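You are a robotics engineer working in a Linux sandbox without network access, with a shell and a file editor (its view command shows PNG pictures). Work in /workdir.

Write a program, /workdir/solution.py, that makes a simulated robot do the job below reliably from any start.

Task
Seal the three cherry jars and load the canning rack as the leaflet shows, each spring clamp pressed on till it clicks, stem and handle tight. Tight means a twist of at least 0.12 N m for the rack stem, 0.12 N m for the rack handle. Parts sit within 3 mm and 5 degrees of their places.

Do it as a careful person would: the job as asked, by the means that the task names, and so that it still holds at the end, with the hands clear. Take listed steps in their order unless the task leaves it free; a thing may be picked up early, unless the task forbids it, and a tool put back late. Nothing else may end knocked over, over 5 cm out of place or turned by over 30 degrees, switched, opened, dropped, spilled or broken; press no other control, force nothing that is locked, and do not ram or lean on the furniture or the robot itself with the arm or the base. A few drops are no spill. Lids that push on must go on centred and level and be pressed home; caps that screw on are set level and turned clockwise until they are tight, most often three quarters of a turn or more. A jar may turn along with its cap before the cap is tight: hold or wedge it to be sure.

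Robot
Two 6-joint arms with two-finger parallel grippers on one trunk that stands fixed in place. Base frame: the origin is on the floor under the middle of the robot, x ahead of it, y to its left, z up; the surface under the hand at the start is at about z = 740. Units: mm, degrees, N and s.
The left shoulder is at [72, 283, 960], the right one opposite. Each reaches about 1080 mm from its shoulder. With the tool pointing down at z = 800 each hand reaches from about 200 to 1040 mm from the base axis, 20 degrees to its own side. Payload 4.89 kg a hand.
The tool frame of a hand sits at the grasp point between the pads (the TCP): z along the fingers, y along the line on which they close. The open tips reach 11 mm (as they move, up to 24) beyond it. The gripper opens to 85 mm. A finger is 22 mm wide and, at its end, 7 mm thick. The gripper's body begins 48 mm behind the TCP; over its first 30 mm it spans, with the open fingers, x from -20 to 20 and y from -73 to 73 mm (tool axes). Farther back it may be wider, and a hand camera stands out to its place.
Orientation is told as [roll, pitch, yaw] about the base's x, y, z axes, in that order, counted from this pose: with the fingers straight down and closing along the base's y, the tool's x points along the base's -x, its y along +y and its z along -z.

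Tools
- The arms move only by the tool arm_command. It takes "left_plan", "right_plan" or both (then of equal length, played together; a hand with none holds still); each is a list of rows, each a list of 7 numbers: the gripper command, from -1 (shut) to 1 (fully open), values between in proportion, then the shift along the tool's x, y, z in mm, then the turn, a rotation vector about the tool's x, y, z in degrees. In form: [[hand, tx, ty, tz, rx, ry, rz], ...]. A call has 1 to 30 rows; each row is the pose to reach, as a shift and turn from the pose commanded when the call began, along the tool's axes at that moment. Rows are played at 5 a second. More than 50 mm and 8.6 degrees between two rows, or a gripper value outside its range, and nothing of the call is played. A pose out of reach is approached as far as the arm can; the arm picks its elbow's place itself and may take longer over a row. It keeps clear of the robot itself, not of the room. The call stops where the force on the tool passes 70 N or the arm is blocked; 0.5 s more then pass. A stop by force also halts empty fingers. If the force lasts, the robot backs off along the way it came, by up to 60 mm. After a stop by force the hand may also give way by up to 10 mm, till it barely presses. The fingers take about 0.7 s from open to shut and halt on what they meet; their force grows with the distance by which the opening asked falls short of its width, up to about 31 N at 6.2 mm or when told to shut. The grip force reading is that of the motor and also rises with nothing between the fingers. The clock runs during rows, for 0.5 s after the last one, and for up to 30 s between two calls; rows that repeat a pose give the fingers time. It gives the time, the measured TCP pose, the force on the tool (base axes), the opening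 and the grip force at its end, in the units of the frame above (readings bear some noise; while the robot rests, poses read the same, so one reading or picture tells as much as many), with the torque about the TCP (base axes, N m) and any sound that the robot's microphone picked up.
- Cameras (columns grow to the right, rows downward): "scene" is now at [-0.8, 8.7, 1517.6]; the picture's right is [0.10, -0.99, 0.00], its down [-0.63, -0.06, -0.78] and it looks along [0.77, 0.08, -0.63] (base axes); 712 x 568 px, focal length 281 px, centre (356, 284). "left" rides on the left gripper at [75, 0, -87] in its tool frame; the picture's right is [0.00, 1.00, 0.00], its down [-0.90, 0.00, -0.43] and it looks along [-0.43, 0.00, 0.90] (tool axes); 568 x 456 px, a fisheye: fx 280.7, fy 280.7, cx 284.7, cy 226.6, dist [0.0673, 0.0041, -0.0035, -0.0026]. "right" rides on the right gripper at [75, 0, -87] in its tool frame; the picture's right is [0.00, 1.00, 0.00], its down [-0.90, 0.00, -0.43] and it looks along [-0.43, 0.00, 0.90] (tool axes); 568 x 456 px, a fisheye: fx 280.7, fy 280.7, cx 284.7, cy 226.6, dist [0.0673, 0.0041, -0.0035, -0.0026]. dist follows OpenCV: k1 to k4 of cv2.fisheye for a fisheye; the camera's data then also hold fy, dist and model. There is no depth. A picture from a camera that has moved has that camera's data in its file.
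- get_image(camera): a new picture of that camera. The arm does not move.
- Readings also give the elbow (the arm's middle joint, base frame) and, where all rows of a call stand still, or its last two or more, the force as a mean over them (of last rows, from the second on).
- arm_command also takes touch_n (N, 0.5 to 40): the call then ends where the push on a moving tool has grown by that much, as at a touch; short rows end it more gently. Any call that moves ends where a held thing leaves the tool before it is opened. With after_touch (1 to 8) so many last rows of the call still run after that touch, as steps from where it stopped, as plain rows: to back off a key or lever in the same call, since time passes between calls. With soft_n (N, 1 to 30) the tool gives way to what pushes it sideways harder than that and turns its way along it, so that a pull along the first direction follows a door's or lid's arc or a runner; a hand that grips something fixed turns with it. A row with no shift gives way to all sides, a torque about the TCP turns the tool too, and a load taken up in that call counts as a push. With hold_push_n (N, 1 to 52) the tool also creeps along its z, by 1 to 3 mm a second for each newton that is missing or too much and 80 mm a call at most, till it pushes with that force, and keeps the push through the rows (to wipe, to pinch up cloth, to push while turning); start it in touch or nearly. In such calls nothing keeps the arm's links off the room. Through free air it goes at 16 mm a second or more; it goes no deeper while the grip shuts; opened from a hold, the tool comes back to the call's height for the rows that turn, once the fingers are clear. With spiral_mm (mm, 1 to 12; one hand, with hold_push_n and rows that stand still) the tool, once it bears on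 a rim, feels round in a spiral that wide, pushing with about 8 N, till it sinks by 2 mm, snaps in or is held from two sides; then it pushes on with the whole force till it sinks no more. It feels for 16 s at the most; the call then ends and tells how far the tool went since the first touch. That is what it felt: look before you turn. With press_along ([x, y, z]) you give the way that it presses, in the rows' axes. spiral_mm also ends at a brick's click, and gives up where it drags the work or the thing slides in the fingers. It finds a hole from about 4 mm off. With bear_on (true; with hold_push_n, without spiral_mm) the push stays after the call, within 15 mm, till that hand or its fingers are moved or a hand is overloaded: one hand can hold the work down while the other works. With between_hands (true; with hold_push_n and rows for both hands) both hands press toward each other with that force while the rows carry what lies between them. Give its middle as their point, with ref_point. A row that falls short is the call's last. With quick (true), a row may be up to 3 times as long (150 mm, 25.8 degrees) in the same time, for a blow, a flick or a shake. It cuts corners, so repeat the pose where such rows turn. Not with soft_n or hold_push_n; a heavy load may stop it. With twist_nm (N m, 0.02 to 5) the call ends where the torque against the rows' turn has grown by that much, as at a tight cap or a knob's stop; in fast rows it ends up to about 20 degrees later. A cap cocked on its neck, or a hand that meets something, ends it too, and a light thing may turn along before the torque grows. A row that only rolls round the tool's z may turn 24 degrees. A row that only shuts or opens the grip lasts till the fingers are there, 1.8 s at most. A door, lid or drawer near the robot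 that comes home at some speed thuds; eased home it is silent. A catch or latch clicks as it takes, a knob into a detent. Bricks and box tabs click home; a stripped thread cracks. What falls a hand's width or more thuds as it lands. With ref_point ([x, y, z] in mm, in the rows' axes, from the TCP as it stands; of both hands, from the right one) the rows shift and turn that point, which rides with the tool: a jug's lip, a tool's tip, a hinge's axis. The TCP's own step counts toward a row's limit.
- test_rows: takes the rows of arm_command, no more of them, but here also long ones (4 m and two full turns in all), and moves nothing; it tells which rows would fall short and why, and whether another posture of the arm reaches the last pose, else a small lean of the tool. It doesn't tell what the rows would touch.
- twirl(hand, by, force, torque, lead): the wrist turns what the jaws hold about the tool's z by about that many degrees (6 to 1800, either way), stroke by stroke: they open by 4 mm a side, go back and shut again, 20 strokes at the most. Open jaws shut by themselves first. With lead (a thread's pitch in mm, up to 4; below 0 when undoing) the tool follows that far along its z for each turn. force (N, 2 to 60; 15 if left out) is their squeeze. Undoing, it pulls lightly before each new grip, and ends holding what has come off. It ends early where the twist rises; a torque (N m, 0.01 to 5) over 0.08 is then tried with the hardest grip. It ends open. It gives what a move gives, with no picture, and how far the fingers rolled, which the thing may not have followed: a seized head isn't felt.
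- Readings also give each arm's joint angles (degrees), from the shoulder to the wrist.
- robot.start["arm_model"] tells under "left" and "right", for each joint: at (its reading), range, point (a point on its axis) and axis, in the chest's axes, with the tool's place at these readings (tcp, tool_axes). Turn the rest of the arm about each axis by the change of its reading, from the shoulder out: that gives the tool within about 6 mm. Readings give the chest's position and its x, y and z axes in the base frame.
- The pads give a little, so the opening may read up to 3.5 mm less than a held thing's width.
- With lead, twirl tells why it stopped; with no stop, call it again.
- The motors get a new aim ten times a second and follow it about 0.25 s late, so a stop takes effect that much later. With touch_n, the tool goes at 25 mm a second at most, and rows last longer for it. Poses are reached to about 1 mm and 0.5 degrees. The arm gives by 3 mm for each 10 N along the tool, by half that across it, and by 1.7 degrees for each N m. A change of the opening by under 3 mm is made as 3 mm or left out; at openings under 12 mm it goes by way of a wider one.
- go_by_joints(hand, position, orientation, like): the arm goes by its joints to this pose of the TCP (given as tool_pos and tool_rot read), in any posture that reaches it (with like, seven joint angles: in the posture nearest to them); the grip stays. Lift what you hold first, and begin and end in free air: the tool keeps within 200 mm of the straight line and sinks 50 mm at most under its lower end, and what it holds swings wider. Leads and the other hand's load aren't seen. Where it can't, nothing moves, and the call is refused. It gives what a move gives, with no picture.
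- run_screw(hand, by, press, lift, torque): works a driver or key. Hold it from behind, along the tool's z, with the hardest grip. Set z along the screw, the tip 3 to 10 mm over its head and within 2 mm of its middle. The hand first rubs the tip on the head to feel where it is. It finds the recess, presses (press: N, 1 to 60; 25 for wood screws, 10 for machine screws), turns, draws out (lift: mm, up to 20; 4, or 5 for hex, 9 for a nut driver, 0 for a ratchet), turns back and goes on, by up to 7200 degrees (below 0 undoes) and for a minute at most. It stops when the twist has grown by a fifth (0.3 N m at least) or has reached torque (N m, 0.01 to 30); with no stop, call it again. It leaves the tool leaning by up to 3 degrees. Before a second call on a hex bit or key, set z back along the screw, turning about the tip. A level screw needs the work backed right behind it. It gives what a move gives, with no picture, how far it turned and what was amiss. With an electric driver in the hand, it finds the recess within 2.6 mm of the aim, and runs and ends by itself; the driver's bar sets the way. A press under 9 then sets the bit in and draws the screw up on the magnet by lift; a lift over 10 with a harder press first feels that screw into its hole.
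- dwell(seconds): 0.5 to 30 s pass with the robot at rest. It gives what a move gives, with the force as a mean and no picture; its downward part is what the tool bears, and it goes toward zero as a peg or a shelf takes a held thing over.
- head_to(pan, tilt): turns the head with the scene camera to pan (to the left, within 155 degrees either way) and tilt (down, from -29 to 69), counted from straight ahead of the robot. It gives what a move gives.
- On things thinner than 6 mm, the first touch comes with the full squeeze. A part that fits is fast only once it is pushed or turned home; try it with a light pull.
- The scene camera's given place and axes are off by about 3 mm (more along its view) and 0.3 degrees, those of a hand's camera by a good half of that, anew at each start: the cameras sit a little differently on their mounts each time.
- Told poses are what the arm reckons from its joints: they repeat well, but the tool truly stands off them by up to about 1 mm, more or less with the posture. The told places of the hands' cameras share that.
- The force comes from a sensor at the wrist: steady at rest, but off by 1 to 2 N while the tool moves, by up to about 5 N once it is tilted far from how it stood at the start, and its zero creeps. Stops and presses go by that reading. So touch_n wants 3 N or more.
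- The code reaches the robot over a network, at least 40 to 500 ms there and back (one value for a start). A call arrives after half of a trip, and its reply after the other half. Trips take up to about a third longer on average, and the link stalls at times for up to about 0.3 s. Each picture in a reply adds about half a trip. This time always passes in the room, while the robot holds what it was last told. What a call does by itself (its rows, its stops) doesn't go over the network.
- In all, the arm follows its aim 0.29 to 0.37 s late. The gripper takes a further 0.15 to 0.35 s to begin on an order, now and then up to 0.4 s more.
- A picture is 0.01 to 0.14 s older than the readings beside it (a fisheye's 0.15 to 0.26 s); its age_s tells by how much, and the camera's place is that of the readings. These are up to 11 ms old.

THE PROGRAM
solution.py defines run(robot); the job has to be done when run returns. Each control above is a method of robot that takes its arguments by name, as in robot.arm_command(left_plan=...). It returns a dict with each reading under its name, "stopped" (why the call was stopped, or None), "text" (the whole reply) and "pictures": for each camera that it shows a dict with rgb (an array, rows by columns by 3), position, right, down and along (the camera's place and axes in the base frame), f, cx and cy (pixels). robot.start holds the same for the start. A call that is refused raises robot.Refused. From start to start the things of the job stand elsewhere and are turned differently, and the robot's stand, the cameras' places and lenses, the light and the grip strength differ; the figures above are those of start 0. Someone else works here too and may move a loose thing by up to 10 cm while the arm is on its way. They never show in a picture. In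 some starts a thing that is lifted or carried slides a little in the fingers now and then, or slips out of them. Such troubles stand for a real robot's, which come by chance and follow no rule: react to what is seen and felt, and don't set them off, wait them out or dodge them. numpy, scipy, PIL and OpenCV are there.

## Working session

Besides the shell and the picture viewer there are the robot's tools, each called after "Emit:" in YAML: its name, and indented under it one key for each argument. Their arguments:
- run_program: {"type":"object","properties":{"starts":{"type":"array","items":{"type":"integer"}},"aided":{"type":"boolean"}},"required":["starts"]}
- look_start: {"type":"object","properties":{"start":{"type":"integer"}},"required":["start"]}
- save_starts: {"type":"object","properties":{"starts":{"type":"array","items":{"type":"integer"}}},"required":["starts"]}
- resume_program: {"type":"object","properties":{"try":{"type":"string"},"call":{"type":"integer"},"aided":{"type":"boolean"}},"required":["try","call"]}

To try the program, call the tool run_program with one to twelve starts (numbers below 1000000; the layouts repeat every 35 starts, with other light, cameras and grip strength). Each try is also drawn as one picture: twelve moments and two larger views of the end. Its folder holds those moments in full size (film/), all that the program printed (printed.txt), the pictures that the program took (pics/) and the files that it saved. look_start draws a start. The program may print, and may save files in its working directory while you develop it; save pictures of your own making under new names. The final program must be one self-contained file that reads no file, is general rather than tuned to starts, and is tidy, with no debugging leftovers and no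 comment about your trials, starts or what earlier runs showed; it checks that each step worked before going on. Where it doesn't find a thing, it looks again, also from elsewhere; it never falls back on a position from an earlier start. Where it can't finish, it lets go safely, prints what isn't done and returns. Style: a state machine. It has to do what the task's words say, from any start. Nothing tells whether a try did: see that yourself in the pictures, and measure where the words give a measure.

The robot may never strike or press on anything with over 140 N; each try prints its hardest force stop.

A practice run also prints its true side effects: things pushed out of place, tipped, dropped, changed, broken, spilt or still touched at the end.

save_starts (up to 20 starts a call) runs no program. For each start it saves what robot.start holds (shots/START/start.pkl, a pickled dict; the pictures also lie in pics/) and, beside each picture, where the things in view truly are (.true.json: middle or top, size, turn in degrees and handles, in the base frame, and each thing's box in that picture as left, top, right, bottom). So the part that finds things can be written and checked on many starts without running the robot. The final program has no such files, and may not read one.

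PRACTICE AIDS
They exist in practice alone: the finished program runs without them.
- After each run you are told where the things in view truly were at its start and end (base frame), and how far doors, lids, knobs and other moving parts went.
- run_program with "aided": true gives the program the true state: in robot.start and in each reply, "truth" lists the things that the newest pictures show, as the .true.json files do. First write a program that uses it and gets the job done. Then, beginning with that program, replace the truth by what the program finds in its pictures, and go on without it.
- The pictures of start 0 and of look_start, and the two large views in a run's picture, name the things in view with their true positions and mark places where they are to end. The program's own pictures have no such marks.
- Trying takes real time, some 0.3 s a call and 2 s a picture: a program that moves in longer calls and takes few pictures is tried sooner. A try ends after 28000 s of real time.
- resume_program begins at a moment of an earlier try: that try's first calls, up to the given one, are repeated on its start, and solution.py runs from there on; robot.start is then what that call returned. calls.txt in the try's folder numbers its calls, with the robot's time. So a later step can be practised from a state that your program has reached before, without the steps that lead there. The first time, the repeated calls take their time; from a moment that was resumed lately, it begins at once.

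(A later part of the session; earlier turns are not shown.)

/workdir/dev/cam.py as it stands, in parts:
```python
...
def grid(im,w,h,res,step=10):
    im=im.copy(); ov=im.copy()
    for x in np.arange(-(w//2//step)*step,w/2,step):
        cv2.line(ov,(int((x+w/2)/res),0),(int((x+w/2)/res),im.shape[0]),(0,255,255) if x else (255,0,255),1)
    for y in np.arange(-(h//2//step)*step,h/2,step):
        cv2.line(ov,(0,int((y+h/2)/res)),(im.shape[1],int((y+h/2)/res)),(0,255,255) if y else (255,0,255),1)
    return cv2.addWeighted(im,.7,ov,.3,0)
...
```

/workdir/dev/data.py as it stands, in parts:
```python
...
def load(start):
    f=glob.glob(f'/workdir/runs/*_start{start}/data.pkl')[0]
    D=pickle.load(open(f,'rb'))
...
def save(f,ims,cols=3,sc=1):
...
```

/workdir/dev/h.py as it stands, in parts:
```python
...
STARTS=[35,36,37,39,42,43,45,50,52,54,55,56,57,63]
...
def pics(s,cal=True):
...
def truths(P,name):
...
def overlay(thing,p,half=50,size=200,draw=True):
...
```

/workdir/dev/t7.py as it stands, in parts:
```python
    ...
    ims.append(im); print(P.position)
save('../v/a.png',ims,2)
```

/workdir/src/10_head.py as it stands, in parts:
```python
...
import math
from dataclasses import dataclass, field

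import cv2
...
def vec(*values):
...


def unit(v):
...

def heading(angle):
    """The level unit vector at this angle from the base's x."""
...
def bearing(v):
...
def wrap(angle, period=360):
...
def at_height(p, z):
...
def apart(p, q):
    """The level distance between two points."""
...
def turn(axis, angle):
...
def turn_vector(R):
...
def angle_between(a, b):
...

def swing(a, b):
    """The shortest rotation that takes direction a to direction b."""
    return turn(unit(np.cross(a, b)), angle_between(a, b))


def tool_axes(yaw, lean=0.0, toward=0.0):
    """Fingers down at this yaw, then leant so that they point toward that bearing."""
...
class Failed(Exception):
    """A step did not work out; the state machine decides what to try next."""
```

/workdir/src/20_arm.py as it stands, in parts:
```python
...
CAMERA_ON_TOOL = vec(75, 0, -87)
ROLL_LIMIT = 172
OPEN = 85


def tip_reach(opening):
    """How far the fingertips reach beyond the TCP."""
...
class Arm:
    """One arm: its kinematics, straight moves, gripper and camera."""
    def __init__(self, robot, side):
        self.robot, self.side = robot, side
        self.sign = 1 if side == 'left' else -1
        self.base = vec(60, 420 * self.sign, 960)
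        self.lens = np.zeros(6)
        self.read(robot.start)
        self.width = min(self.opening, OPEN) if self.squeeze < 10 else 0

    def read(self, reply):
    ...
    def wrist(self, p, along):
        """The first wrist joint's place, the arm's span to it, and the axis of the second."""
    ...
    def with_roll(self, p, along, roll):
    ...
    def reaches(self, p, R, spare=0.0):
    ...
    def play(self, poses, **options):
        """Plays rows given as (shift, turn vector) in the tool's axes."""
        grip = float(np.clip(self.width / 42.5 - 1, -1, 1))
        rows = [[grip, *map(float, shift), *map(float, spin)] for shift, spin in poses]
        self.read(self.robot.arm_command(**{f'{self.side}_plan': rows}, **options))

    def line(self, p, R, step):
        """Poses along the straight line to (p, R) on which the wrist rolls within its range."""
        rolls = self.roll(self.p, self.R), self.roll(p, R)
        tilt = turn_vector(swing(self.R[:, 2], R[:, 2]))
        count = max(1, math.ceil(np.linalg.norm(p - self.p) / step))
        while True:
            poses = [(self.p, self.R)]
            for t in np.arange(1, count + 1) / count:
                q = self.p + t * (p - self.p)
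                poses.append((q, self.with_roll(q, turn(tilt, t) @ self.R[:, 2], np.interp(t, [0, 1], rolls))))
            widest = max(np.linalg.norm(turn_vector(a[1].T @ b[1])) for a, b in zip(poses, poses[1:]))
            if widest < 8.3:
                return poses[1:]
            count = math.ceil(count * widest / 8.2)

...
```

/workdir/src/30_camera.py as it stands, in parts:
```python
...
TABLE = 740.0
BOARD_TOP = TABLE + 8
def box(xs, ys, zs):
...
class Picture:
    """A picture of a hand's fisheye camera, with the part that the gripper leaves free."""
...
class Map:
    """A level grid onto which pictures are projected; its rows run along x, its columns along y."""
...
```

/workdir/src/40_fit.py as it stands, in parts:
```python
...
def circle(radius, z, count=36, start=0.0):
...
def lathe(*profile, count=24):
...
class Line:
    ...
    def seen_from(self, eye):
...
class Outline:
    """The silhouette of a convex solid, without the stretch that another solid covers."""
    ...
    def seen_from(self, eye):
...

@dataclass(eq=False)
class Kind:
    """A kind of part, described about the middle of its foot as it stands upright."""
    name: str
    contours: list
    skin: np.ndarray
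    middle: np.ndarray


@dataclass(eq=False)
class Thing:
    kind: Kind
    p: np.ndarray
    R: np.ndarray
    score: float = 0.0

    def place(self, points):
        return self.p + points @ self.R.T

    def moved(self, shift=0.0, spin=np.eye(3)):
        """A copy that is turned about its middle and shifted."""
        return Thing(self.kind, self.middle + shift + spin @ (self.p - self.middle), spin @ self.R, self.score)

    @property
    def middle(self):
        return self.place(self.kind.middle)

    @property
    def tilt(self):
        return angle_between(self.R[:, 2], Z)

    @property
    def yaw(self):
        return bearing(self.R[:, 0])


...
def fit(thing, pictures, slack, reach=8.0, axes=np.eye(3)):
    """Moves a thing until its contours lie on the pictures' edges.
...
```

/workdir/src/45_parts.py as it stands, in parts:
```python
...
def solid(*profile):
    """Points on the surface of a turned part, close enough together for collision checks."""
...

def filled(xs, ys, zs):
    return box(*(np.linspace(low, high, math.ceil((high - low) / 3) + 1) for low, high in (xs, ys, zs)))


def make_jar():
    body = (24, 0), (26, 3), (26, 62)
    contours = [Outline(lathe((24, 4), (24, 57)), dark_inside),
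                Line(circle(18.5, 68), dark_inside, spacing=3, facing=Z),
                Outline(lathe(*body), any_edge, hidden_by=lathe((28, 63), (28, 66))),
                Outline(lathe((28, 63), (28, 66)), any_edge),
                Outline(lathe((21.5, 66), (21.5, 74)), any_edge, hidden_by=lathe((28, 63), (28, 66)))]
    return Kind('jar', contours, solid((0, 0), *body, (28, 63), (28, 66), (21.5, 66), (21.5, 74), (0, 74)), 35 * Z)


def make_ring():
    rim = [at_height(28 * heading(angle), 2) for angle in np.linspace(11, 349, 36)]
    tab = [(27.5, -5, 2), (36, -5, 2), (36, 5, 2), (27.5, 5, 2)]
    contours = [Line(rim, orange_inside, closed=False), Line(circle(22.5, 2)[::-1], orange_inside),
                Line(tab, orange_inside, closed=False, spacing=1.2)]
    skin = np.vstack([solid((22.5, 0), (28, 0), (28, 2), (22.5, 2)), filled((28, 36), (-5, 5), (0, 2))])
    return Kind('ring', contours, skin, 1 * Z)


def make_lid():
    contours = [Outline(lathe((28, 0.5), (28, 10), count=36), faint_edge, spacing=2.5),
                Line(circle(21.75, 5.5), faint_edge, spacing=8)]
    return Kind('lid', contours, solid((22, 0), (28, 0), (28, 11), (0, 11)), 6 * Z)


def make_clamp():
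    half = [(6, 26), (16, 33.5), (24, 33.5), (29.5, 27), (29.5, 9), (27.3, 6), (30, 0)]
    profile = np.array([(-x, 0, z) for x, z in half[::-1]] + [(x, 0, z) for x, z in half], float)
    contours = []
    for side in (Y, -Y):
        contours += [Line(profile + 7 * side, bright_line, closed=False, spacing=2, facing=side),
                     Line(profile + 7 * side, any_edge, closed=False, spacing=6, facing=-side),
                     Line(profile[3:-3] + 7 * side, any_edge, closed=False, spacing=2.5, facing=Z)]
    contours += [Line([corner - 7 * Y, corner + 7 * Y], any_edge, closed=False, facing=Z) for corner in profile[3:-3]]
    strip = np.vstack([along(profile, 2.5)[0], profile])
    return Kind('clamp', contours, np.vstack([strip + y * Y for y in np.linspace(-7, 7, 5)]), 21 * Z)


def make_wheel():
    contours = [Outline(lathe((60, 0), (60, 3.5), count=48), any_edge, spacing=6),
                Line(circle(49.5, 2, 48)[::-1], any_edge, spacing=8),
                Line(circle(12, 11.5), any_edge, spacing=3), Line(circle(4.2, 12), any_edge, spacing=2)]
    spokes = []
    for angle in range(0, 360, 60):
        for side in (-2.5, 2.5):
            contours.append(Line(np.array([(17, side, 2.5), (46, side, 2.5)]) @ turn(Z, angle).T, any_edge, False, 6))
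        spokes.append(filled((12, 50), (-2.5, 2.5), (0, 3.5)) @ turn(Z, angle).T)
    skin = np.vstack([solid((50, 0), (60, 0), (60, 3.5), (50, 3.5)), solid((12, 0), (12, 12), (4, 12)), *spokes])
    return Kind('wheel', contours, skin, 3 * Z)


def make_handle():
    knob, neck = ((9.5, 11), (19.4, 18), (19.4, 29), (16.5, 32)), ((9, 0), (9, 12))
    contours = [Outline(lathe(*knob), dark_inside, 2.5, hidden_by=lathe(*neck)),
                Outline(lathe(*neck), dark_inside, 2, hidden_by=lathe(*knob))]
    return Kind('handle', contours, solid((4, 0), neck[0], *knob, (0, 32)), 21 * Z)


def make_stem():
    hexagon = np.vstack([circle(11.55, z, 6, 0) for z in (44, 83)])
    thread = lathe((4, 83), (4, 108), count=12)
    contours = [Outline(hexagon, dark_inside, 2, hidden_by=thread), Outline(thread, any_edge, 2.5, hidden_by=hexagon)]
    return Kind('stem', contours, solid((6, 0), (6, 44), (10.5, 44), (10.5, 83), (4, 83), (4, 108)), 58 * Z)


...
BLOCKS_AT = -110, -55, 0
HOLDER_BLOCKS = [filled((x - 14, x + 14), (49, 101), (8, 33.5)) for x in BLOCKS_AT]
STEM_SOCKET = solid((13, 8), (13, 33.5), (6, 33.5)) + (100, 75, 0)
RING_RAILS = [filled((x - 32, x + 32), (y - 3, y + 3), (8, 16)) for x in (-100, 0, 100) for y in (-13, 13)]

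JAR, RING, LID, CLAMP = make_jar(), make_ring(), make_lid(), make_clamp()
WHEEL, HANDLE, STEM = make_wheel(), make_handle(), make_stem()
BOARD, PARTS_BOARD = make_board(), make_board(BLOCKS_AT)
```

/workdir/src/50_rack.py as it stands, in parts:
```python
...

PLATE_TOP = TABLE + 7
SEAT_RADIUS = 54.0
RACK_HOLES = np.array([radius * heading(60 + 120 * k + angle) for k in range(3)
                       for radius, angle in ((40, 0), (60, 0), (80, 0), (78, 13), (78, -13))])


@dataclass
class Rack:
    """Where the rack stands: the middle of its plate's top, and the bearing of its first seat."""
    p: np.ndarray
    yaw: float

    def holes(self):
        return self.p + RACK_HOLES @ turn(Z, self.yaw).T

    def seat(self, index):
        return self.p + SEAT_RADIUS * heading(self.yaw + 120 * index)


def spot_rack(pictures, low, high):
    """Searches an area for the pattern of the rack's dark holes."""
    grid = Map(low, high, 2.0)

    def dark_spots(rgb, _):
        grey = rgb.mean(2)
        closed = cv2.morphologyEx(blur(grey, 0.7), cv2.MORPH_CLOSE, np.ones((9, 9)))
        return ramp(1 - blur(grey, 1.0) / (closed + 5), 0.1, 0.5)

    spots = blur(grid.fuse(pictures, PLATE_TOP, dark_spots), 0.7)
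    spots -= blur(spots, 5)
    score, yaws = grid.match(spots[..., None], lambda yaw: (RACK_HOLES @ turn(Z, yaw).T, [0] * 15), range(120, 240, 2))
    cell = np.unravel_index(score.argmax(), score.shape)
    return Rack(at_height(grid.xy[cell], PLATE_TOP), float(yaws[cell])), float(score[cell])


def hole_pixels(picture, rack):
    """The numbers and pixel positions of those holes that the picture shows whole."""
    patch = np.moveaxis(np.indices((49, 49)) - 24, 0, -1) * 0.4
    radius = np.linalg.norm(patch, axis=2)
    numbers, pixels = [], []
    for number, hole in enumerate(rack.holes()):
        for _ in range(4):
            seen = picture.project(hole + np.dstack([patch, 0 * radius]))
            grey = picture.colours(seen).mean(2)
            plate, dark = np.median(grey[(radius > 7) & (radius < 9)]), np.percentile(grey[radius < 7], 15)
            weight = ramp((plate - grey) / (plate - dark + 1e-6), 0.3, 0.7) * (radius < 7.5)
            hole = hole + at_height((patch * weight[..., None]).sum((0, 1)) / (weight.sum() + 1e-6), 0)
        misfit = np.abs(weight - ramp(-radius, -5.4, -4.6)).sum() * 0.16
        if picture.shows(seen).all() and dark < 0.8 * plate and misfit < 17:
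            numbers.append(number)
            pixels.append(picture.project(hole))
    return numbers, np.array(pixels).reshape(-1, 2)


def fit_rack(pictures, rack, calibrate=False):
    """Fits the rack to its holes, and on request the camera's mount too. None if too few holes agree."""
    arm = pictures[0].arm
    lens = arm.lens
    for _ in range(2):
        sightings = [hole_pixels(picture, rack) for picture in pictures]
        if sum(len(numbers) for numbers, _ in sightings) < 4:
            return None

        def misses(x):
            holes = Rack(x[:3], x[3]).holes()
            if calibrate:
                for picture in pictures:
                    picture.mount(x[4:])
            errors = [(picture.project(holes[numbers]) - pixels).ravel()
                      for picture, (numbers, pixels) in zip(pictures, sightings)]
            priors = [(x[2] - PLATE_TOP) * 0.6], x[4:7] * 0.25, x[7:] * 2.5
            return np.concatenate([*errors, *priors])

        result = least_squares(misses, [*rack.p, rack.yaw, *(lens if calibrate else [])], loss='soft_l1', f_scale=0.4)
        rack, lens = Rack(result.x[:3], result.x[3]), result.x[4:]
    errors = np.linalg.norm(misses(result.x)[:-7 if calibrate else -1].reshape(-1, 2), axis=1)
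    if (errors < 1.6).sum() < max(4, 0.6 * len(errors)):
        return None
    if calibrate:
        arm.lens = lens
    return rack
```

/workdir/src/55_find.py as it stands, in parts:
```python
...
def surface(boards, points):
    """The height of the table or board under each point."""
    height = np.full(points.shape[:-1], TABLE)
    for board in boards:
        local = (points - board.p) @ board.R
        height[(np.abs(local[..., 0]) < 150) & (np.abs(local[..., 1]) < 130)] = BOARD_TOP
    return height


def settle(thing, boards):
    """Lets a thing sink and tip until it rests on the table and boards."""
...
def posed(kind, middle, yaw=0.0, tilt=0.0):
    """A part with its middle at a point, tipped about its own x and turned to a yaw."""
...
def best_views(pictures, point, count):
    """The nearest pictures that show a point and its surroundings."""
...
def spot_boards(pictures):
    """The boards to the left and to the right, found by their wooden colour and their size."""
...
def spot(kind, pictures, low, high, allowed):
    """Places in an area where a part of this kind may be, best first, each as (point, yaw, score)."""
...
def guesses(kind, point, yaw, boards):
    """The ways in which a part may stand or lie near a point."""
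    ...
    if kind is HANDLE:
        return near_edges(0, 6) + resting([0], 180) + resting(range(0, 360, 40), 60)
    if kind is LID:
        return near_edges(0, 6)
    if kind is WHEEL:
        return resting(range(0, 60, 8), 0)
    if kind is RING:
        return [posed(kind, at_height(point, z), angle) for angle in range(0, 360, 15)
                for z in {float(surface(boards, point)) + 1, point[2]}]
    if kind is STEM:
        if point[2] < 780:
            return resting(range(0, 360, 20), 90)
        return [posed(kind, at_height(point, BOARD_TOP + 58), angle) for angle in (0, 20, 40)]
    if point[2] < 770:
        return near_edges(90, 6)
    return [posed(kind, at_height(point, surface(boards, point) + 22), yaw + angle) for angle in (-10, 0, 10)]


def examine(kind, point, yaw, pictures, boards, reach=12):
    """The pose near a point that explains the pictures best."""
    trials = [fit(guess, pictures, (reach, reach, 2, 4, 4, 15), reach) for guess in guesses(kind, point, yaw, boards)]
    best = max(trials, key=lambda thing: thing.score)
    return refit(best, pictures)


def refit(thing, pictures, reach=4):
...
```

View /workdir/v/a.png

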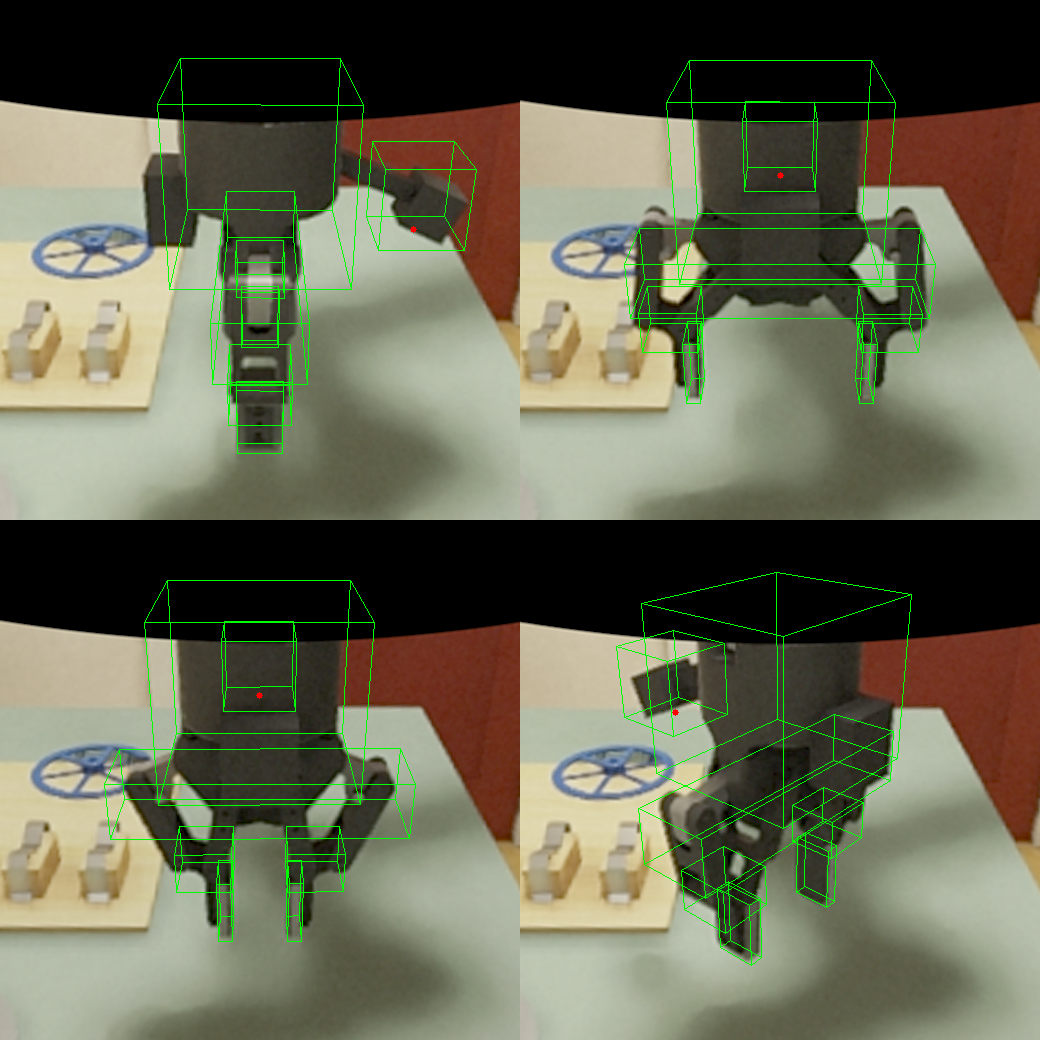

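```bash
cd /workdir
python3 - <<'E'
import re
def sub(f,a,b):
    s=open(f).read(); assert s.count(a)==1,(f,a,s.count(a)); open(f,'w').write(s.replace(a,b))
# ---- head
sub('src/10_head.py',"from dataclasses import dataclass, field\n","from collections import Counter\nfrom dataclasses import dataclass, field\nfrom enum import Enum\nfrom functools import lru_cache\n")
# ---- arm
s=open('src/20_arm.py').read()
i=s.index('    def line(self')
s=s[:i]+'''    def line(self, start, end, step):
        """Poses along the straight line between two poses, on which the wrist rolls within its range."""
        rolls = self.roll(*start), self.roll(*end)
        tilt = turn_vector(swing(start[1][:, 2], end[1][:, 2]))
        count = max(1, math.ceil(np.linalg.norm(end[0] - start[0]) / step))
        while True:
            poses = [start]
            for t in np.arange(1, count + 1) / count:
                q = start[0] + t * (end[0] - start[0])
                poses.append((q, self.with_roll(q, turn(tilt, t) @ start[1][:, 2], np.interp(t, [0, 1], rolls))))
            widest = max(angle_apart(a[1], b[1]) for a, b in zip(poses, poses[1:]))
            if widest < 8.3:
                return poses[1:]
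            count = math.ceil(count * widest / 8.2)

    def glide(self, p, R=None, step=45, rest=0, **options):
        """Goes straight to a pose. Returns False if a stop ended the move."""
        R = self.R if R is None else R
        for _ in range(8):
            poses = self.line((self.p, self.R), (p, R), step)
            last = len(poses) <= 20
            poses = poses[:20] + [poses[-1]] * (rest if last else 0)
            self.play([(self.R.T @ (q - self.p), turn_vector(self.R.T @ Q)) for q, Q in poses], **options)
            if self.stopped:
                return False
            if np.linalg.norm(poses[-1][0] - self.p) > 25:
                break
            if last:
                return True
        raise Failed(f'the {self.side} arm does not reach {np.round(p)}')

    def move(self, p, R=None, **options):
        """Goes straight to a pose through free air."""
        if not self.glide(p, R, **options):
            raise Failed(f'the {self.side} arm was stopped: {self.stopped}')

    def line_up(self, p, R, tolerance=0.35):
        """Nudges the tool until it stands right over a point, as the joints stick a little."""
        for _ in range(10):
            if apart(self.p, p) < tolerance and angle_apart(self.R, R) < 0.7:
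                break
            self.move(self.p + 0.7 * (p - self.p), R if angle_apart(self.R, R) > 0.5 else None)

    def feel_down(self, p, R, step=2.0, force=4.0):
        """Goes down to a pose, and tells whether a touch ended that."""
        return not self.glide(p, R, step, touch_n=force)

    def jaws(self, width):
        self.width = width
        if width > 0:
            self.load = None
        self.play([STILL] * 2)

    def picture(self):
        return Picture(self.robot.get_image(camera=self.side)['pictures'][self.side], self)

    def take(self, thing):
        """Notes that the hand holds this thing."""
        self.load = thing.seen_from(self.p, self.R)

    @property
    def held(self):
        return Thing(self.load.kind, self.p + self.R @ self.load.p, self.R @ self.load.R)


'''
s=s.replace("OPEN = 85\n","OPEN = 85\nSTILL = np.zeros(3), np.zeros(3)\n")
s=s.replace("        self.lens = np.zeros(6)\n","        self.lens = np.zeros(6)\n        self.load = None\n")
s=s.replace("        self.width = min(self.opening, OPEN) if self.squeeze < 10 else 0\n","        self.width = OPEN\n")
s=s.replace("""        self.read(self.robot.arm_command(**{f'{self.side}_plan': rows}, **options))
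""","""        self.read(self.robot.arm_command(**{f'{self.side}_plan': rows}, **options))
        if self.load and 'left the tool' in self.stopped:
            name, self.load = self.load.kind.name, None
            raise Failed(f'the {name} slipped out of the fingers')
""")
open('src/20_arm.py','w').write(s)
sub('src/10_head.py','''def swing(a, b):''','''def angle_apart(R, Q):
    """The angle of the rotation between two orientations."""
    return math.degrees(math.acos(np.clip((np.sum(R * Q) - 1) / 2, -1, 1)))


def swing(a, b):''')
# ---- fit
sub('src/40_fit.py','''@dataclass(eq=False)
class Kind:
    """A kind of part, described about the middle of its foot as it stands upright."""
    name: str
    contours: list
    skin: np.ndarray
    middle: np.ndarray
''','''@dataclass
class Hold:
    """A way to take a part, in the part's own frame."""
    point: tuple                # lies midway between the pads
    width: float
    depths: tuple               # how far the fingertips go below the point, best first
    across: tuple = ()          # the ways the fingers may close; none for any way round the axis
    gap: float = 7.0            # room left between each pad and the part
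    lean: float = 55.0          # how far the fingers may lean
    mounts: bool = True         # whether the part can go onto the rack from this hold

    @property
    def opening(self):
        return self.width + 2 * self.gap


@dataclass(eq=False)
class Kind:
    """A kind of part, described about the middle of its foot as it stands upright."""
    name: str
    contours: list
    skin: np.ndarray
    middle: np.ndarray
    holds: list = field(default_factory=list)
    least_score: float = 0.3
''')
sub('src/40_fit.py','''    @property
    def middle(self):
        return self.place''','''    def seen_from(self, p, R):
        """A copy that is told in another frame."""
        return Thing(self.kind, (self.p - p) @ R, R.T @ self.R)

    @property
    def middle(self):
        return self.place''')
# ---- parts
f='src/45_parts.py'
sub(f,'''def filled(xs, ys, zs):
    return box(*(np.linspace(low, high, math.ceil((high - low) / 3) + 1) for low, high in (xs, ys, zs)))''','''def filled(xs, ys, zs, spacing=3):
    return box(*(np.linspace(low, high, math.ceil((high - low) / spacing) + 1) for low, high in (xs, ys, zs)))''')
sub(f,'''    return Kind('jar', contours, solid((0, 0), *body, (28, 63), (28, 66), (21.5, 66), (21.5, 74), (0, 74)), 35 * Z)''',
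'''    skin = solid((0, 0), *body, (28, 63), (28, 66), (21.5, 66), (21.5, 74), (0, 74))
    holds = [Hold((0, 0, 64.5), 56, (19,), lean=20), Hold((0, 0, 33), 52, (16,), gap=9, mounts=False)]
    return Kind('jar', contours, skin, 35 * Z, holds, 0.3)''')
sub(f,"    return Kind('ring', contours, skin, 1 * Z)","    return Kind('ring', contours, skin, 1 * Z, [Hold((43.5, 0, 1), 10, (4.5, -0.3), (Y,), gap=6, lean=12)], 0.35)")
sub(f,"    return Kind('lid', contours, solid((22, 0), (28, 0), (28, 11), (0, 11)), 6 * Z)",
"    holds = [Hold((0, 0, 6), 56, (3.5, 1.5), gap=6, lean=20)]\n    return Kind('lid', contours, solid((22, 0), (28, 0), (28, 11), (0, 11)), 6 * Z, holds, 0.3)")
sub(f,"    return Kind('clamp', contours, np.vstack([strip + y * Y for y in np.linspace(-7, 7, 5)]), 21 * Z)",
"""    holds = [Hold((0, 0, 28), 14, (4, 1), (Y,), gap=6, lean=20),
             Hold((0, 0, 15), 59.5, (5, 3), (X,), gap=5, mounts=False),
             Hold((0, 0, 28), 4.5, (5, 2), (Z,), gap=4.5, lean=20, mounts=False),
             *(Hold((x, 0, 17), 3, (5, 2), (X,), gap=5, lean=12, mounts=False) for x in (-28.5, 28.5))]
    return Kind('clamp', contours, np.vstack([strip + y * Y for y in np.linspace(-7, 7, 5)]), 21 * Z, holds, 0.34)""")
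sub(f,"    return Kind('wheel', contours, skin, 3 * Z)","    return Kind('wheel', contours, skin, 3 * Z, [Hold((0, 0, 8.5), 24, (3,), gap=6, lean=20)], 0.45)")
sub(f,"    return Kind('handle', contours, solid((4, 0), neck[0], *knob, (0, 32)), 21 * Z)",
"    return Kind('handle', contours, solid((4, 0), neck[0], *knob, (0, 32)), 21 * Z, [Hold((0, 0, 23.5), 39, (9.5, 6))], 0.42)")
sub(f,"    return Kind('stem', contours, solid((6, 0), (6, 44), (10.5, 44), (10.5, 83), (4, 83), (4, 108)), 58 * Z)",
"""    skin = solid((6, 0), (6, 44), (10.5, 44), (10.5, 83), (4, 83), (4, 108))
    holds = [Hold((0, 0, 66), 20, (16, 7), tuple(heading(angle) for angle in (30, 90, 150)))]
    return Kind('stem', contours, skin, 58 * Z, holds, 0.36)""")
# ---- rack
f='src/50_rack.py'
s=open(f).read()
i,j=s.index('PLATE_TOP ='),s.index('def spot_rack')
s=s[:i]+'''PLATE_TOP = TABLE + 7
SEATS = circle(54, 0, 3)
RACK_HOLES = np.array([radius * heading(60 + 120 * k + angle) for k in range(3)
                       for radius, angle in ((40, 0), (60, 0), (80, 0), (78, 13), (78, -13))])


def make_rack():
    """The rack's frame lies in the middle of its plate's top, with x toward a seat."""
    collar = solid((27, 11), (30.5, 11))
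    skin = np.vstack([solid((95, -7), (95, 0), (0, 0)), solid((4, 17), (0, 17)), *(collar + seat for seat in SEATS)])
    return Kind('rack', [], skin, 0 * Z, [Hold((0, 0, 10), 8, (4,), gap=5.5, lean=20)])


RACK = make_rack()


'''+s[j:]
s=s.replace("return Rack(at_height(grid.xy[cell], PLATE_TOP), float(yaws[cell])), float(score[cell])","return posed(RACK, at_height(grid.xy[cell], PLATE_TOP), float(yaws[cell])) if score[cell] > 0.12 else None")
s=s.replace("rack.holes()","rack.place(RACK_HOLES)").replace("Rack(x[:3], x[3]).holes()","posed(RACK, x[:3], x[3]).place(RACK_HOLES)").replace("Rack(result.x[:3], result.x[3])","posed(RACK, result.x[:3], result.x[3])")
open(f,'w').write(s)
E
python3 - <<'E'
def sub(f,a,b):
    s=open(f).read(); assert s.count(a)==1,(f,a,s.count(a)); open(f,'w').write(s.replace(a,b))
f='/workdir/src/55_find.py'
sub(f,'''    """The height of the table or board under each point."""
    height = np.full(points.shape[:-1], TABLE)
    for board in boards:
        local = (points - board.p) @ board.R
        height[(np.abs(local[..., 0]) < 150) & (np.abs(local[..., 1]) < 130)] = BOARD_TOP
    return height
''','''    """The height of the table, of a board or of the rings' rails under each point."""
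    height = np.full(points.shape[:-1], TABLE)
    for board in boards:
        x, y, _ = np.moveaxis((points - board.p) @ board.R, -1, 0)
        height[(np.abs(x) < 150) & (np.abs(y) < 130)] = BOARD_TOP
        if board.kind is BOARD:
            height[(np.abs(x) < 130) & (np.abs(wrap(x, 100)) < 27) & (np.abs(np.abs(y) - 13) < 3)] = BOARD_TOP + 8
    return height
''')
s=open(f).read()
i=s.index('def examine(')
s=s[:i]+'''def refit(thing, pictures, boards, reach=4):
    """Fits a loose thing anew, resting on what is under it wherever the pictures allow that."""
    free = fit(thing, pictures, (reach, reach, 2, 4, 4, 8), reach)
    rested = settle(free, boards)
    if abs(rested.middle[2] - free.middle[2]) > 7 or angle_apart(rested.R, free.R) > 10:
        return free
    rested = fit(rested, pictures, (4, 4, 0.05, 0.1, 0.1, 5), 5)
    return rested if rested.score > 0.8 * free.score else free


def examine(kind, point, yaw, pictures, boards, reach=12):
    """The pose near a point that explains the pictures best."""
    def rough(guess):
        return fit(guess, pictures, (reach, reach, 2, 4, 4, 15), reach)

    best = max(map(rough, guesses(kind, point, yaw, boards)), key=score_of)
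    if kind is JAR and best.tilt > 45:
        turned = best.moved(0, turn(Z, 180))
        others = [rough(jar.moved(step * jar.R[:, 2])) for jar in (best, turned) for step in (-12, 0, 12)]
        best = max([best] + others, key=score_of)
    return refit(best, pictures, boards)


def score_of(thing):
    return thing.score


def footprint(thing):
    """How near to a thing's middle no other thing's middle can be."""
    return {RACK: 100, WHEEL: 62, JAR: 40, RING: 40, LID: 40}.get(thing.kind, 19)


def find(kind, count, pictures, boards, others):
    """Up to so many parts of a kind that the pictures show on the table, apart from the other things."""
    low, high = work_area(boards, pictures[0].arm)

    def allowed(points):
        free = ~in_leaflet(boards, points)
        for other in others:
            free &= np.linalg.norm((points - other.middle)[..., :2], axis=-1) > footprint(other)
        return free

    places = [(point, yaw) for point, yaw, _ in spot(kind, pictures, low, high, allowed)]
    if kind is CLAMP:
        places = [(boards[1].place(vec(x, 75, 39)), boards[1].yaw + 90) for x in BLOCKS_AT] + places[:33]
    elif kind is STEM:
        places = [(boards[1].place(vec(100, 75, 72)), 0)] + places[:8]
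    else:
        places = places[:2 * count + 2]
    found = []
    for point, yaw in places:
        sure = [thing for thing in found if thing.score > kind.least_score + 0.15]
        if len(sure) < count and all(apart(point, thing.middle) > footprint(thing) for thing in sure):
            thing = examine(kind, point, yaw, best_views(pictures, point, 3), boards)
            if thing.score > kind.least_score and allowed(thing.middle):
                found.append(thing)
                found.sort(key=score_of, reverse=True)
                found = [a for k, a in enumerate(found) if all(apart(a.middle, b.middle) > footprint(b) for b in found[:k])]
    return found[:count]


def work_area(boards, arm):
    """The corners of the stretch of table on which an arm's parts may lie."""
    board = boards[arm.side == 'right']
    ys = sorted((board.p[1] + 280 * arm.sign, board.p[1] - 400 * arm.sign))
    return vec(board.p[0] - 370, ys[0]), vec(board.p[0] + 275, ys[1])


def in_leaflet(boards, points):
    """Whether points lie where the leaflet stands, behind the gap between the boards."""
    middle = (boards[0].p + boards[1].p) / 2
    return (points[..., 0] > middle[0] + 165) & (np.abs(points[..., 1] - middle[1]) < 235)


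'''
s=s.replace("for z in {float(surface(boards, point)) + 1, point[2]}]","for z in {float(surface(boards, point)) + 1, BOARD_TOP + 9}]")
open(f,'w').write(s)
sub('/workdir/src/45_parts.py','''HOLDER_BLOCKS = [filled((x - 14, x + 14), (49, 101), (8, 33.5)) for x in BLOCKS_AT]
STEM_SOCKET = solid((13, 8), (13, 33.5), (6, 33.5)) + (100, 75, 0)
RING_RAILS = [filled((x - 32, x + 32), (y - 3, y + 3), (8, 16)) for x in (-100, 0, 100) for y in (-13, 13)]
''','''HOLDERS = np.vstack([solid((13, 33.5), (0, 33.5)) + (100, 75, 0),
                     *(filled((x - 14, x + 14), (49, 101), (33.5, 33.5)) for x in BLOCKS_AT)])
''')
E
cat > /workdir/src/60_plan.py <<'E'
# --------------------------------------------------------------------------- planning

@lru_cache(maxsize=None)
def finger_points(opening):
    tip, face = tip_reach(opening), opening / 2
    finger = np.vstack([filled((-11, 11), (face, face + 7.5), (tip - 12, tip)),
                        filled((-11, 11), (face, face + 14), (tip - 36, tip - 12), 5)])
    return np.vstack([finger, finger * (1, -1, 1)])


@lru_cache(maxsize=None)
def hand_points(opening):
    """The fingers' links, the gripper's body, its housing and its camera."""
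    tip, face = tip_reach(opening), opening / 2
    links = filled((-18, 18), (face, face + 30), (tip - 58, tip - 32), 9)
    return np.vstack([links, links * (1, -1, 1), filled((-20, 20), (-73, 73), (-78, -48), 12),
                      filled((-58, 40), (-42, 42), (-190, -78), 15), filled((55, 97), (-20, 20), (-120, -80), 12)])


WRIST_BALL = lathe((0, -62), (22, -58), (42, -46), (56, -26), (62, 0), count=18)


def bulk_points(arm, p, R, opening):
    """The hand without its fingers, and the wrist, at a pose."""
    joints = p - 242 * R[:, 2], arm.wrist(p, R[:, 2])[0]
    return np.vstack([p + hand_points(opening) @ R.T, *(joint + WRIST_BALL for joint in joints)])


class Relief:
    """The height of whatever stands on the table, on a millimetre grid."""

    def __init__(self, boards, things):
        self.grid = Map((250, -800), (1300, 850), 1.0)
        cells = np.dstack([self.grid.xy, np.zeros(self.grid.shape)])
        self.heights = surface(boards, cells).astype(np.float32)
        behind = cells[..., 0] - (boards[0].p[0] + boards[1].p[0]) / 2 - 160
        self.heights = np.where(in_leaflet(boards, cells), TABLE + np.minimum(2 * behind, 280), self.heights)
        points = np.vstack([boards[1].place(HOLDERS)] + [thing.place(thing.kind.skin) for thing in things])
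        np.maximum.at(self.heights, self.cells(points), points[:, 2])
        self.widened = {}

    def cells(self, points):
        cells = np.rint(points[:, :2] - self.grid.low).astype(int)
        return tuple(np.clip(cells, 0, np.array(self.grid.shape) - 1).T)

    def headroom(self, points, margin):
        """The least height of the points over all that lies within a margin of them."""
        if margin not in self.widened:
            disc = cv2.getStructuringElement(cv2.MORPH_ELLIPSE, (2 * margin + 1,) * 2)
            self.widened[margin] = cv2.dilate(self.heights.astype(np.float32), disc)
        return float((points[:, 2] - self.widened[margin][self.cells(points)]).min())

    def room(self, arm, p, R, hold):
        """How far the fingers keep from other things as the hand comes down to a pose; 0 if it can't."""
        if not (arm.reaches(p, R, 6) and arm.reaches(p + 70 * Z, R)):
            return 0
        if self.headroom(bulk_points(arm, p, R, hold.opening), 8) < 4:
            return 0
        fingers = p + np.vstack([finger_points(hold.opening), finger_points(hold.width)]) @ R.T
        return next((margin for margin in (8, 5, 3, 2) if self.headroom(fingers, margin) > 1.1), 0)


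@dataclass
class Grip:
    """A pose of the tool for taking a part, and how the part then lies in the hand."""
    hold: Hold
    p: np.ndarray
    R: np.ndarray
    load: Thing
    cost: float


def closing_ways(thing, hold):
    """Level directions in which the fingers may close, each with the part's direction that it lines up."""
    axis = thing.R[:, 2]
    if hold.across:
        ways = [sign * thing.R @ across for across in hold.across for sign in (1, -1)]
        return [(unit(at_height(way, 0)), way) for way in ways if abs(way[2]) < 0.45]
    first = bearing(axis) + 90 if 2 < thing.tilt < 178 else 0
    levels = [heading(first + angle) for angle in range(0, 360, 15)]
    return [(level, unit(level - axis * (level @ axis))) for level in levels if abs(level @ axis) < 0.25]


def grips(arm, thing, relief):
    """All the ways in which an arm can take a thing, best first."""
    found = []
    for rank, hold in enumerate(thing.kind.holds):
        point = thing.place(vec(*hold.point))
        for closing, way in closing_ways(thing, hold):
            R_held = swing(way, closing) @ thing.R
            held = Thing(thing.kind, point - R_held @ hold.point, R_held)
            for lean in (0, 6, -6, 12, -12, 20, -20, 28, -28, 35, -35, 45, -45, 55, -55):
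                if abs(lean) > hold.lean:
                    break
                down = turn(closing, lean) @ -Z
                R = np.column_stack([np.cross(closing, down), closing, down])
                for shallower, depth in enumerate(hold.depths):
                    past = (depth - 11 * abs(math.sin(math.radians(lean)))) / -down[2]
                    p = point + (past - tip_reach(hold.width)) * down
                    room = relief.room(arm, p, R, hold)
                    if room:
                        cost = (60 / room + 0.5 * abs(lean) + 2 * angle_between(way, closing) + 6 * rank + 8 * shallower
                                + 0.03 * abs(arm.roll(p, R) - arm.roll(arm.p, arm.R)))
                        found.append(Grip(hold, p, R, held.seen_from(p, R), cost))
                        break
    return sorted(found, key=lambda grip: grip.cost)


def tool_for(load, goal):
    """The tool's pose at which what it holds has the goal's pose."""
    R = goal.R @ load.R.T
    return goal.p - R @ load.p, R


def lean_at(load, goal):
    return angle_between(tool_for(load, goal)[1][:, 2], -Z)


def best_goal(arm, load, hold, goals, relief):
    """That one of several poses to which a load is brought most easily; None if there is no room at any."""
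    options = []
    for goal in goals:
        p, R = tool_for(load, goal)
        room = relief.room(arm, p, R, hold) if abs(R[2, 1]) < 0.2 and lean_at(load, goal) < 62 else 0
        if room:
            roll = arm.roll(p, R)
            cost = 60 / room + 0.03 * abs(roll - arm.roll(arm.p, arm.R)) + 0.1 * max(0, abs(roll) - 130)
            options.append((cost + 0.3 * lean_at(load, goal) + 0.1 * max(0, 900 - arm.wrist(p, R[:, 2])[0][2]), goal))
    return min(options, key=lambda option: option[0])[1] if options else None


def view_pose(arm, point, relief, distance, yaw=None):
    """A pose from which the hand's camera looks down on a point, near to a yaw if one is wanted."""
    wanted = bearing(-arm.R[:, 0]) if yaw is None else yaw
    options = []
    for offset in range(-180, 180, 20):
        for lean in range(0, 40, 5):
            R = tool_axes(wanted + offset, lean, bearing(point - arm.base))
            p = point - distance * R @ vec(-0.14, 0, 0.99) - R @ CAMERA_ON_TOOL
            p = p + Z * max(0, 16 - relief.headroom(carried_points(arm, p, R), 14))
            if arm.reaches(p, R, 4):
                options.append((lean + 0.12 * abs(offset) + 0.1 * p[2] + 0.03 * abs(arm.roll(p, R)), p, R))
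                break
    if not options:
        raise Failed(f'the {arm.side} camera cannot be brought over {np.round(point)}')
    return min(options, key=lambda option: option[0])[1:]


def carried_points(arm, p, R):
    """All that moves with the tool, at a pose."""
    opening = round(arm.opening)
    own = [finger_points(opening)] + ([arm.load.place(arm.load.kind.skin)] if arm.load else [])
    return np.vstack([bulk_points(arm, p, R, opening), p + np.vstack(own) @ R.T])


E
cd /workdir/dev; cat > t8.py <<'E'
from h import *
import multiprocessing as mp
cv2.setNumThreads(1)
NAMES={'jar':'cherry jar','ring':'rubber ring','lid':'glass lid','clamp':'spring clamp','wheel':'retainer wheel','handle':'rack handle','stem':'rack stem'}
BC={'jar':(0,0,37),'ring':(4,0,1),'lid':(0,0,5.5),'clamp':(0,0,18),'wheel':(0,0,6),'handle':(0,0,16),'stem':(0,0,54)}
def one(s):
    P=pics(s); S=[p for p in P if p.tag=='survey']
    for p in S: p.arm.sign=1 if p.side=='left' else -1
    t0=time.time(); B=spot_boards(S); rack=spot_rack(S,(450,-250),(1050,300)); things=[rack]; out='%d '%s
    for side,kinds in(('left',((JAR,3),(RING,3),(LID,3))),('right',((WHEEL,1),(HANDLE,1),(STEM,1),(CLAMP,3)))):
        V=[p for p in S if p.side==side]
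        for k,n in kinds:
            F=find(k,n,V,B,things); things+=F; T=truths(V,NAMES[k.name]); out+=' '+k.name[:2]
            for th in F:
                t=min(T,key=lambda t:apart(t['centre'],th.middle)); e=np.linalg.norm(th.place(vec(*BC[k.name]))-t['centre']); dt=th.tilt-t['tilt']
                per={'ring':360,'clamp':180}.get(k.name); dy=wrap(th.yaw-t['yaw'],per) if per else 0
                out+=' %d'%(th.score*100)+('(e%.0f t%.0f/%d y%.0f)'%(e,th.tilt,t['tilt'],dy) if e>3.5 or abs(dt)>4 or abs(dy)>4 else '')
            if len(F)<n: out+=' MISS'
    return out+' %.0fs'%(time.time()-t0),[(t.kind.name,t.p,t.R) for t in B+things]
if __name__=='__main__':
    with mp.Pool(2) as pool: R=pool.map(one,STARTS)
    print('\n'.join(r[0] for r in R)); pickle.dump([r[1] for r in R],open('scenes.pkl','wb'))
E
time python3 t8.py
```

```text
35  ja 39 39 37 ri 57 54 51 li 54 50 44(e223 t12/0 y0) wh 75 ha 65 st 52 cl 56 54(e5 t93/90 y-1) 53 42s
36  ja 48 42 41 ri 72 66 61 li 68 59 58 wh 70 ha 81 st 63(e7 t5/0 y0) cl 62 58 50 30s
37  ja 45 45 43 ri 68 66 60 li 61 59 55 wh 72 ha 76 st 52 cl 55 48 44 38s
39  ja 49 46 46 ri 76 74 68 li 64 54 54 wh 73 ha 63 st 58(e8 t7/0 y0) cl 69 56 48 36s
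42  ja 40 38 37 ri 57 54 47 li 67(e180 t5/0 y0) 41 41(e3 t4/0 y0) wh 73 ha 66 st 58(e9 t1/0 y0) cl 42 41 36 47s
43  ja 46 45 44 ri 72 61 59 li 54 53 50 wh 75 ha 63 st 46 cl 45 41 37 35s
45  ja 49 40 39 ri 59 56 45 li 58 56 56 wh 73 ha 69 st 55(e8 t6/0 y0) cl 40 40 MISS 52s
50  ja 48 45 44 ri 57 56 56 li 69 59 56 wh 68 ha 60 st 60 cl 45 43 39 34s
52  ja 54 48 45 ri 74 73 73 li 70 69 66 wh 75 ha 59 st 64(e4 t0/0 y0) cl 55(e4 t91/90 y-1) 51 39(e4 t90/90 y0) 29s
54  ja 44 43 42 ri 74 67 67 li 58 53 49 wh 77 ha 75 st 45 cl 51 39 34 41s
55  ja 51 51 49 ri 71 67 65 li 67 64 63 wh 76 ha 70 st 64(e6 t0/0 y0) cl 68 55 39 29s
56  ja 44 41 40 ri 49 46 35 li 52 45(e3 t10/0 y0) 41 wh 76 ha 66 st 50 cl 56 55 48 51s
57  ja 51 47 43 ri 61 53 47 li 68 62 53 wh 65 ha 66 st 62(e4 t0/0 y0) cl 52 39 MISS 39s
63  ja 49 44 42 ri 75 67 65 li 68 62 54 wh 71 ha 70 st 54 cl 63 51 39 39s
real	5m11.573s
user	8m54.707s
sys	0m2.578s
```

```bash
cd /workdir/dev; cat > t9.py <<'E'
from t8 import *
SC=pickle.load(open('scenes.pkl','rb')); K={k.name:k for k in(JAR,RING,LID,CLAMP,WHEEL,HANDLE,STEM,RACK)}
ims=[]
for s in(35,42):
    P=pics(s); S=[p for p in P if p.tag=='survey' and p.side=='left']; T=truths(P,'glass lid')
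    for n,p,R in SC[STARTS.index(s)]:
        if n=='lid' and min(apart(p,t['centre']) for t in T)>30:
            print(s,p,[(t['centre'],t['tilt']) for t in T]); ims+=[overlay(Thing(LID,p,R),v,50,250) for v in best_views(S,p,3)]
for s,name,h in((36,'stem',62),(39,'stem',62),(36,'handle',30),(54,'handle',30),(57,'handle',30)):
    P=pics(s); S=[p for p in P if p.tag=='survey' and p.side=='right']; sc=SC[STARTS.index(s)]
    B=[Thing(BOARD,*sc[0][1:]),Thing(PARTS_BOARD,*sc[1][1:])]
    th=[Thing(K[n],p,R) for n,p,R in sc if n==name][0]
    C=[p for p in P if p.tag!='survey' and p.tag[1]==NAMES[name]]
    V=C+best_views(S,th.middle,4); th=fit(settle(th,B),V,(4,4,.05,.1,.1,5),5)
    ims+=[overlay(th,v,h,250) for v in (V if name=='stem' else V[:4])]
save('../v/a.png',ims,6)
E
python3 t9.py
```

```text
35 [1056.8  411.8  739.4] [([786.0, 190.0, 753.0], 0), ([875.0, 217.0, 753.0], 0), ([955.0, 214.0, 753.0], 0)]
42 [831.1  50.1 744.1] [([730.0, 238.0, 753.0], 0), ([820.0, 230.0, 753.0], 0), ([921.0, 220.0, 752.0], 15)]
```

View /workdir/v/a.png

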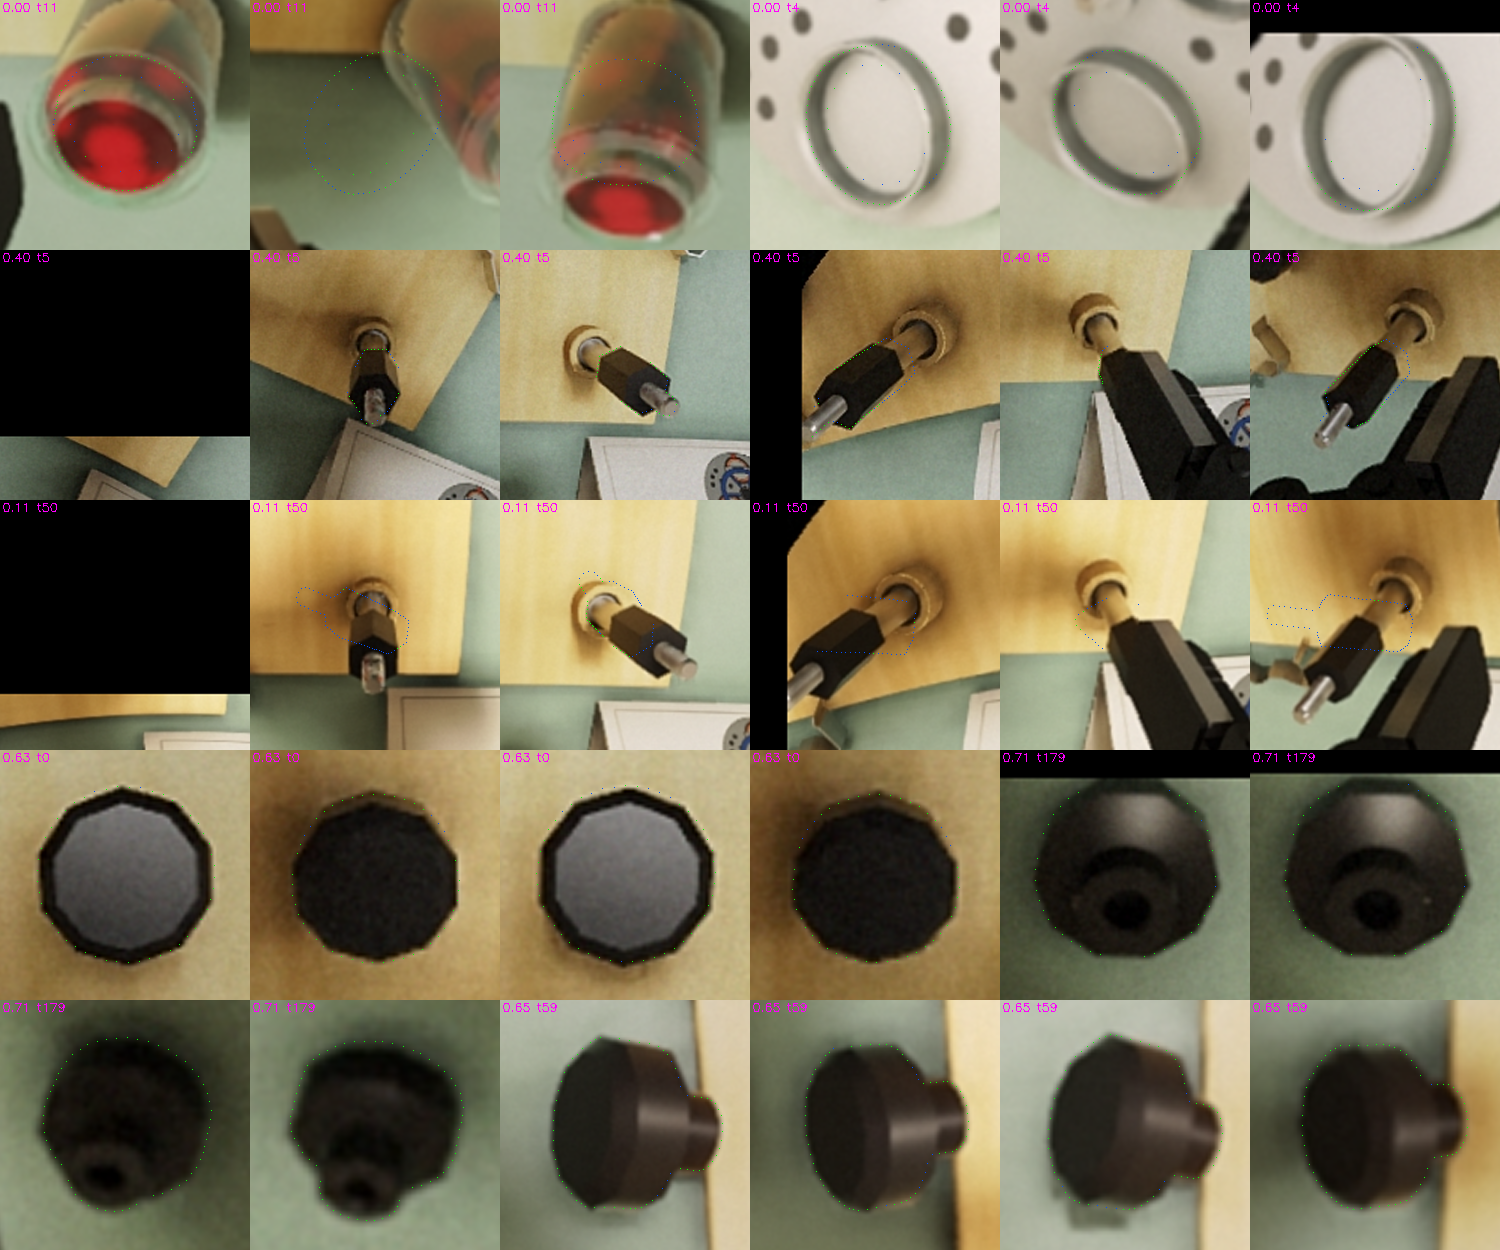

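```bash
cd /workdir/dev; cat > t10.py <<'E'
from t8 import *
SC=pickle.load(open('scenes.pkl','rb')); D=[]
for s in STARTS[:10]:
    P=pics(s); S=[p for p in P if p.tag=='survey' and p.side=='right']; sc=SC[STARTS.index(s)]
    th=[Thing(STEM,p,R) for n,p,R in sc if n=='stem'][0]; t=truths(P,'rack stem')[0]
    D.append((t,[p for p in P if p.tag!='survey' and p.tag[1]=='rack stem']+best_views(S,th.middle,3)))
def ev(z0,z1,r,top):
    hexagon=np.vstack([circle(r,z,6,0) for z in(z0,z1)]); thread=lathe((4,z1),(4,top),count=12)
    STEM.contours=[Outline(hexagon,dark_inside,2,hidden_by=thread),Outline(thread,any_edge,2.5,hidden_by=hexagon)]
    R=[fit(posed(STEM,at_height(t['centre'],806),t['yaw']+30),V,(4,4,.05,.1,.1,5),5) for t,V in D]
    return np.mean([r.score for r in R]),np.mean([r.p[:2]-t['centre'][:2] for r,(t,V) in zip(R,D)],0)
x=[44,83,11.55,108]; best=ev(*x)[0]; print(ev(*x))
for st in(2,1):
  for it in range(3):
    for i in range(4):
        for d in(st,-st):
            y=list(x); y[i]+=d*(.25 if i==2 else 1); v=ev(*y)[0]
            if v>best: best,x=v,y
print(x,ev(*x))
E
time python3 t10.py
```

```text
(np.float64(0.490989174267001), array([0.1, 0.5]))
[52, 87, 11.05, 107] (np.float64(0.7663027102976103), array([-0.6,  0.3]))
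real	0m29.523s
user	0m29.267s
sys	0m0.407s
```

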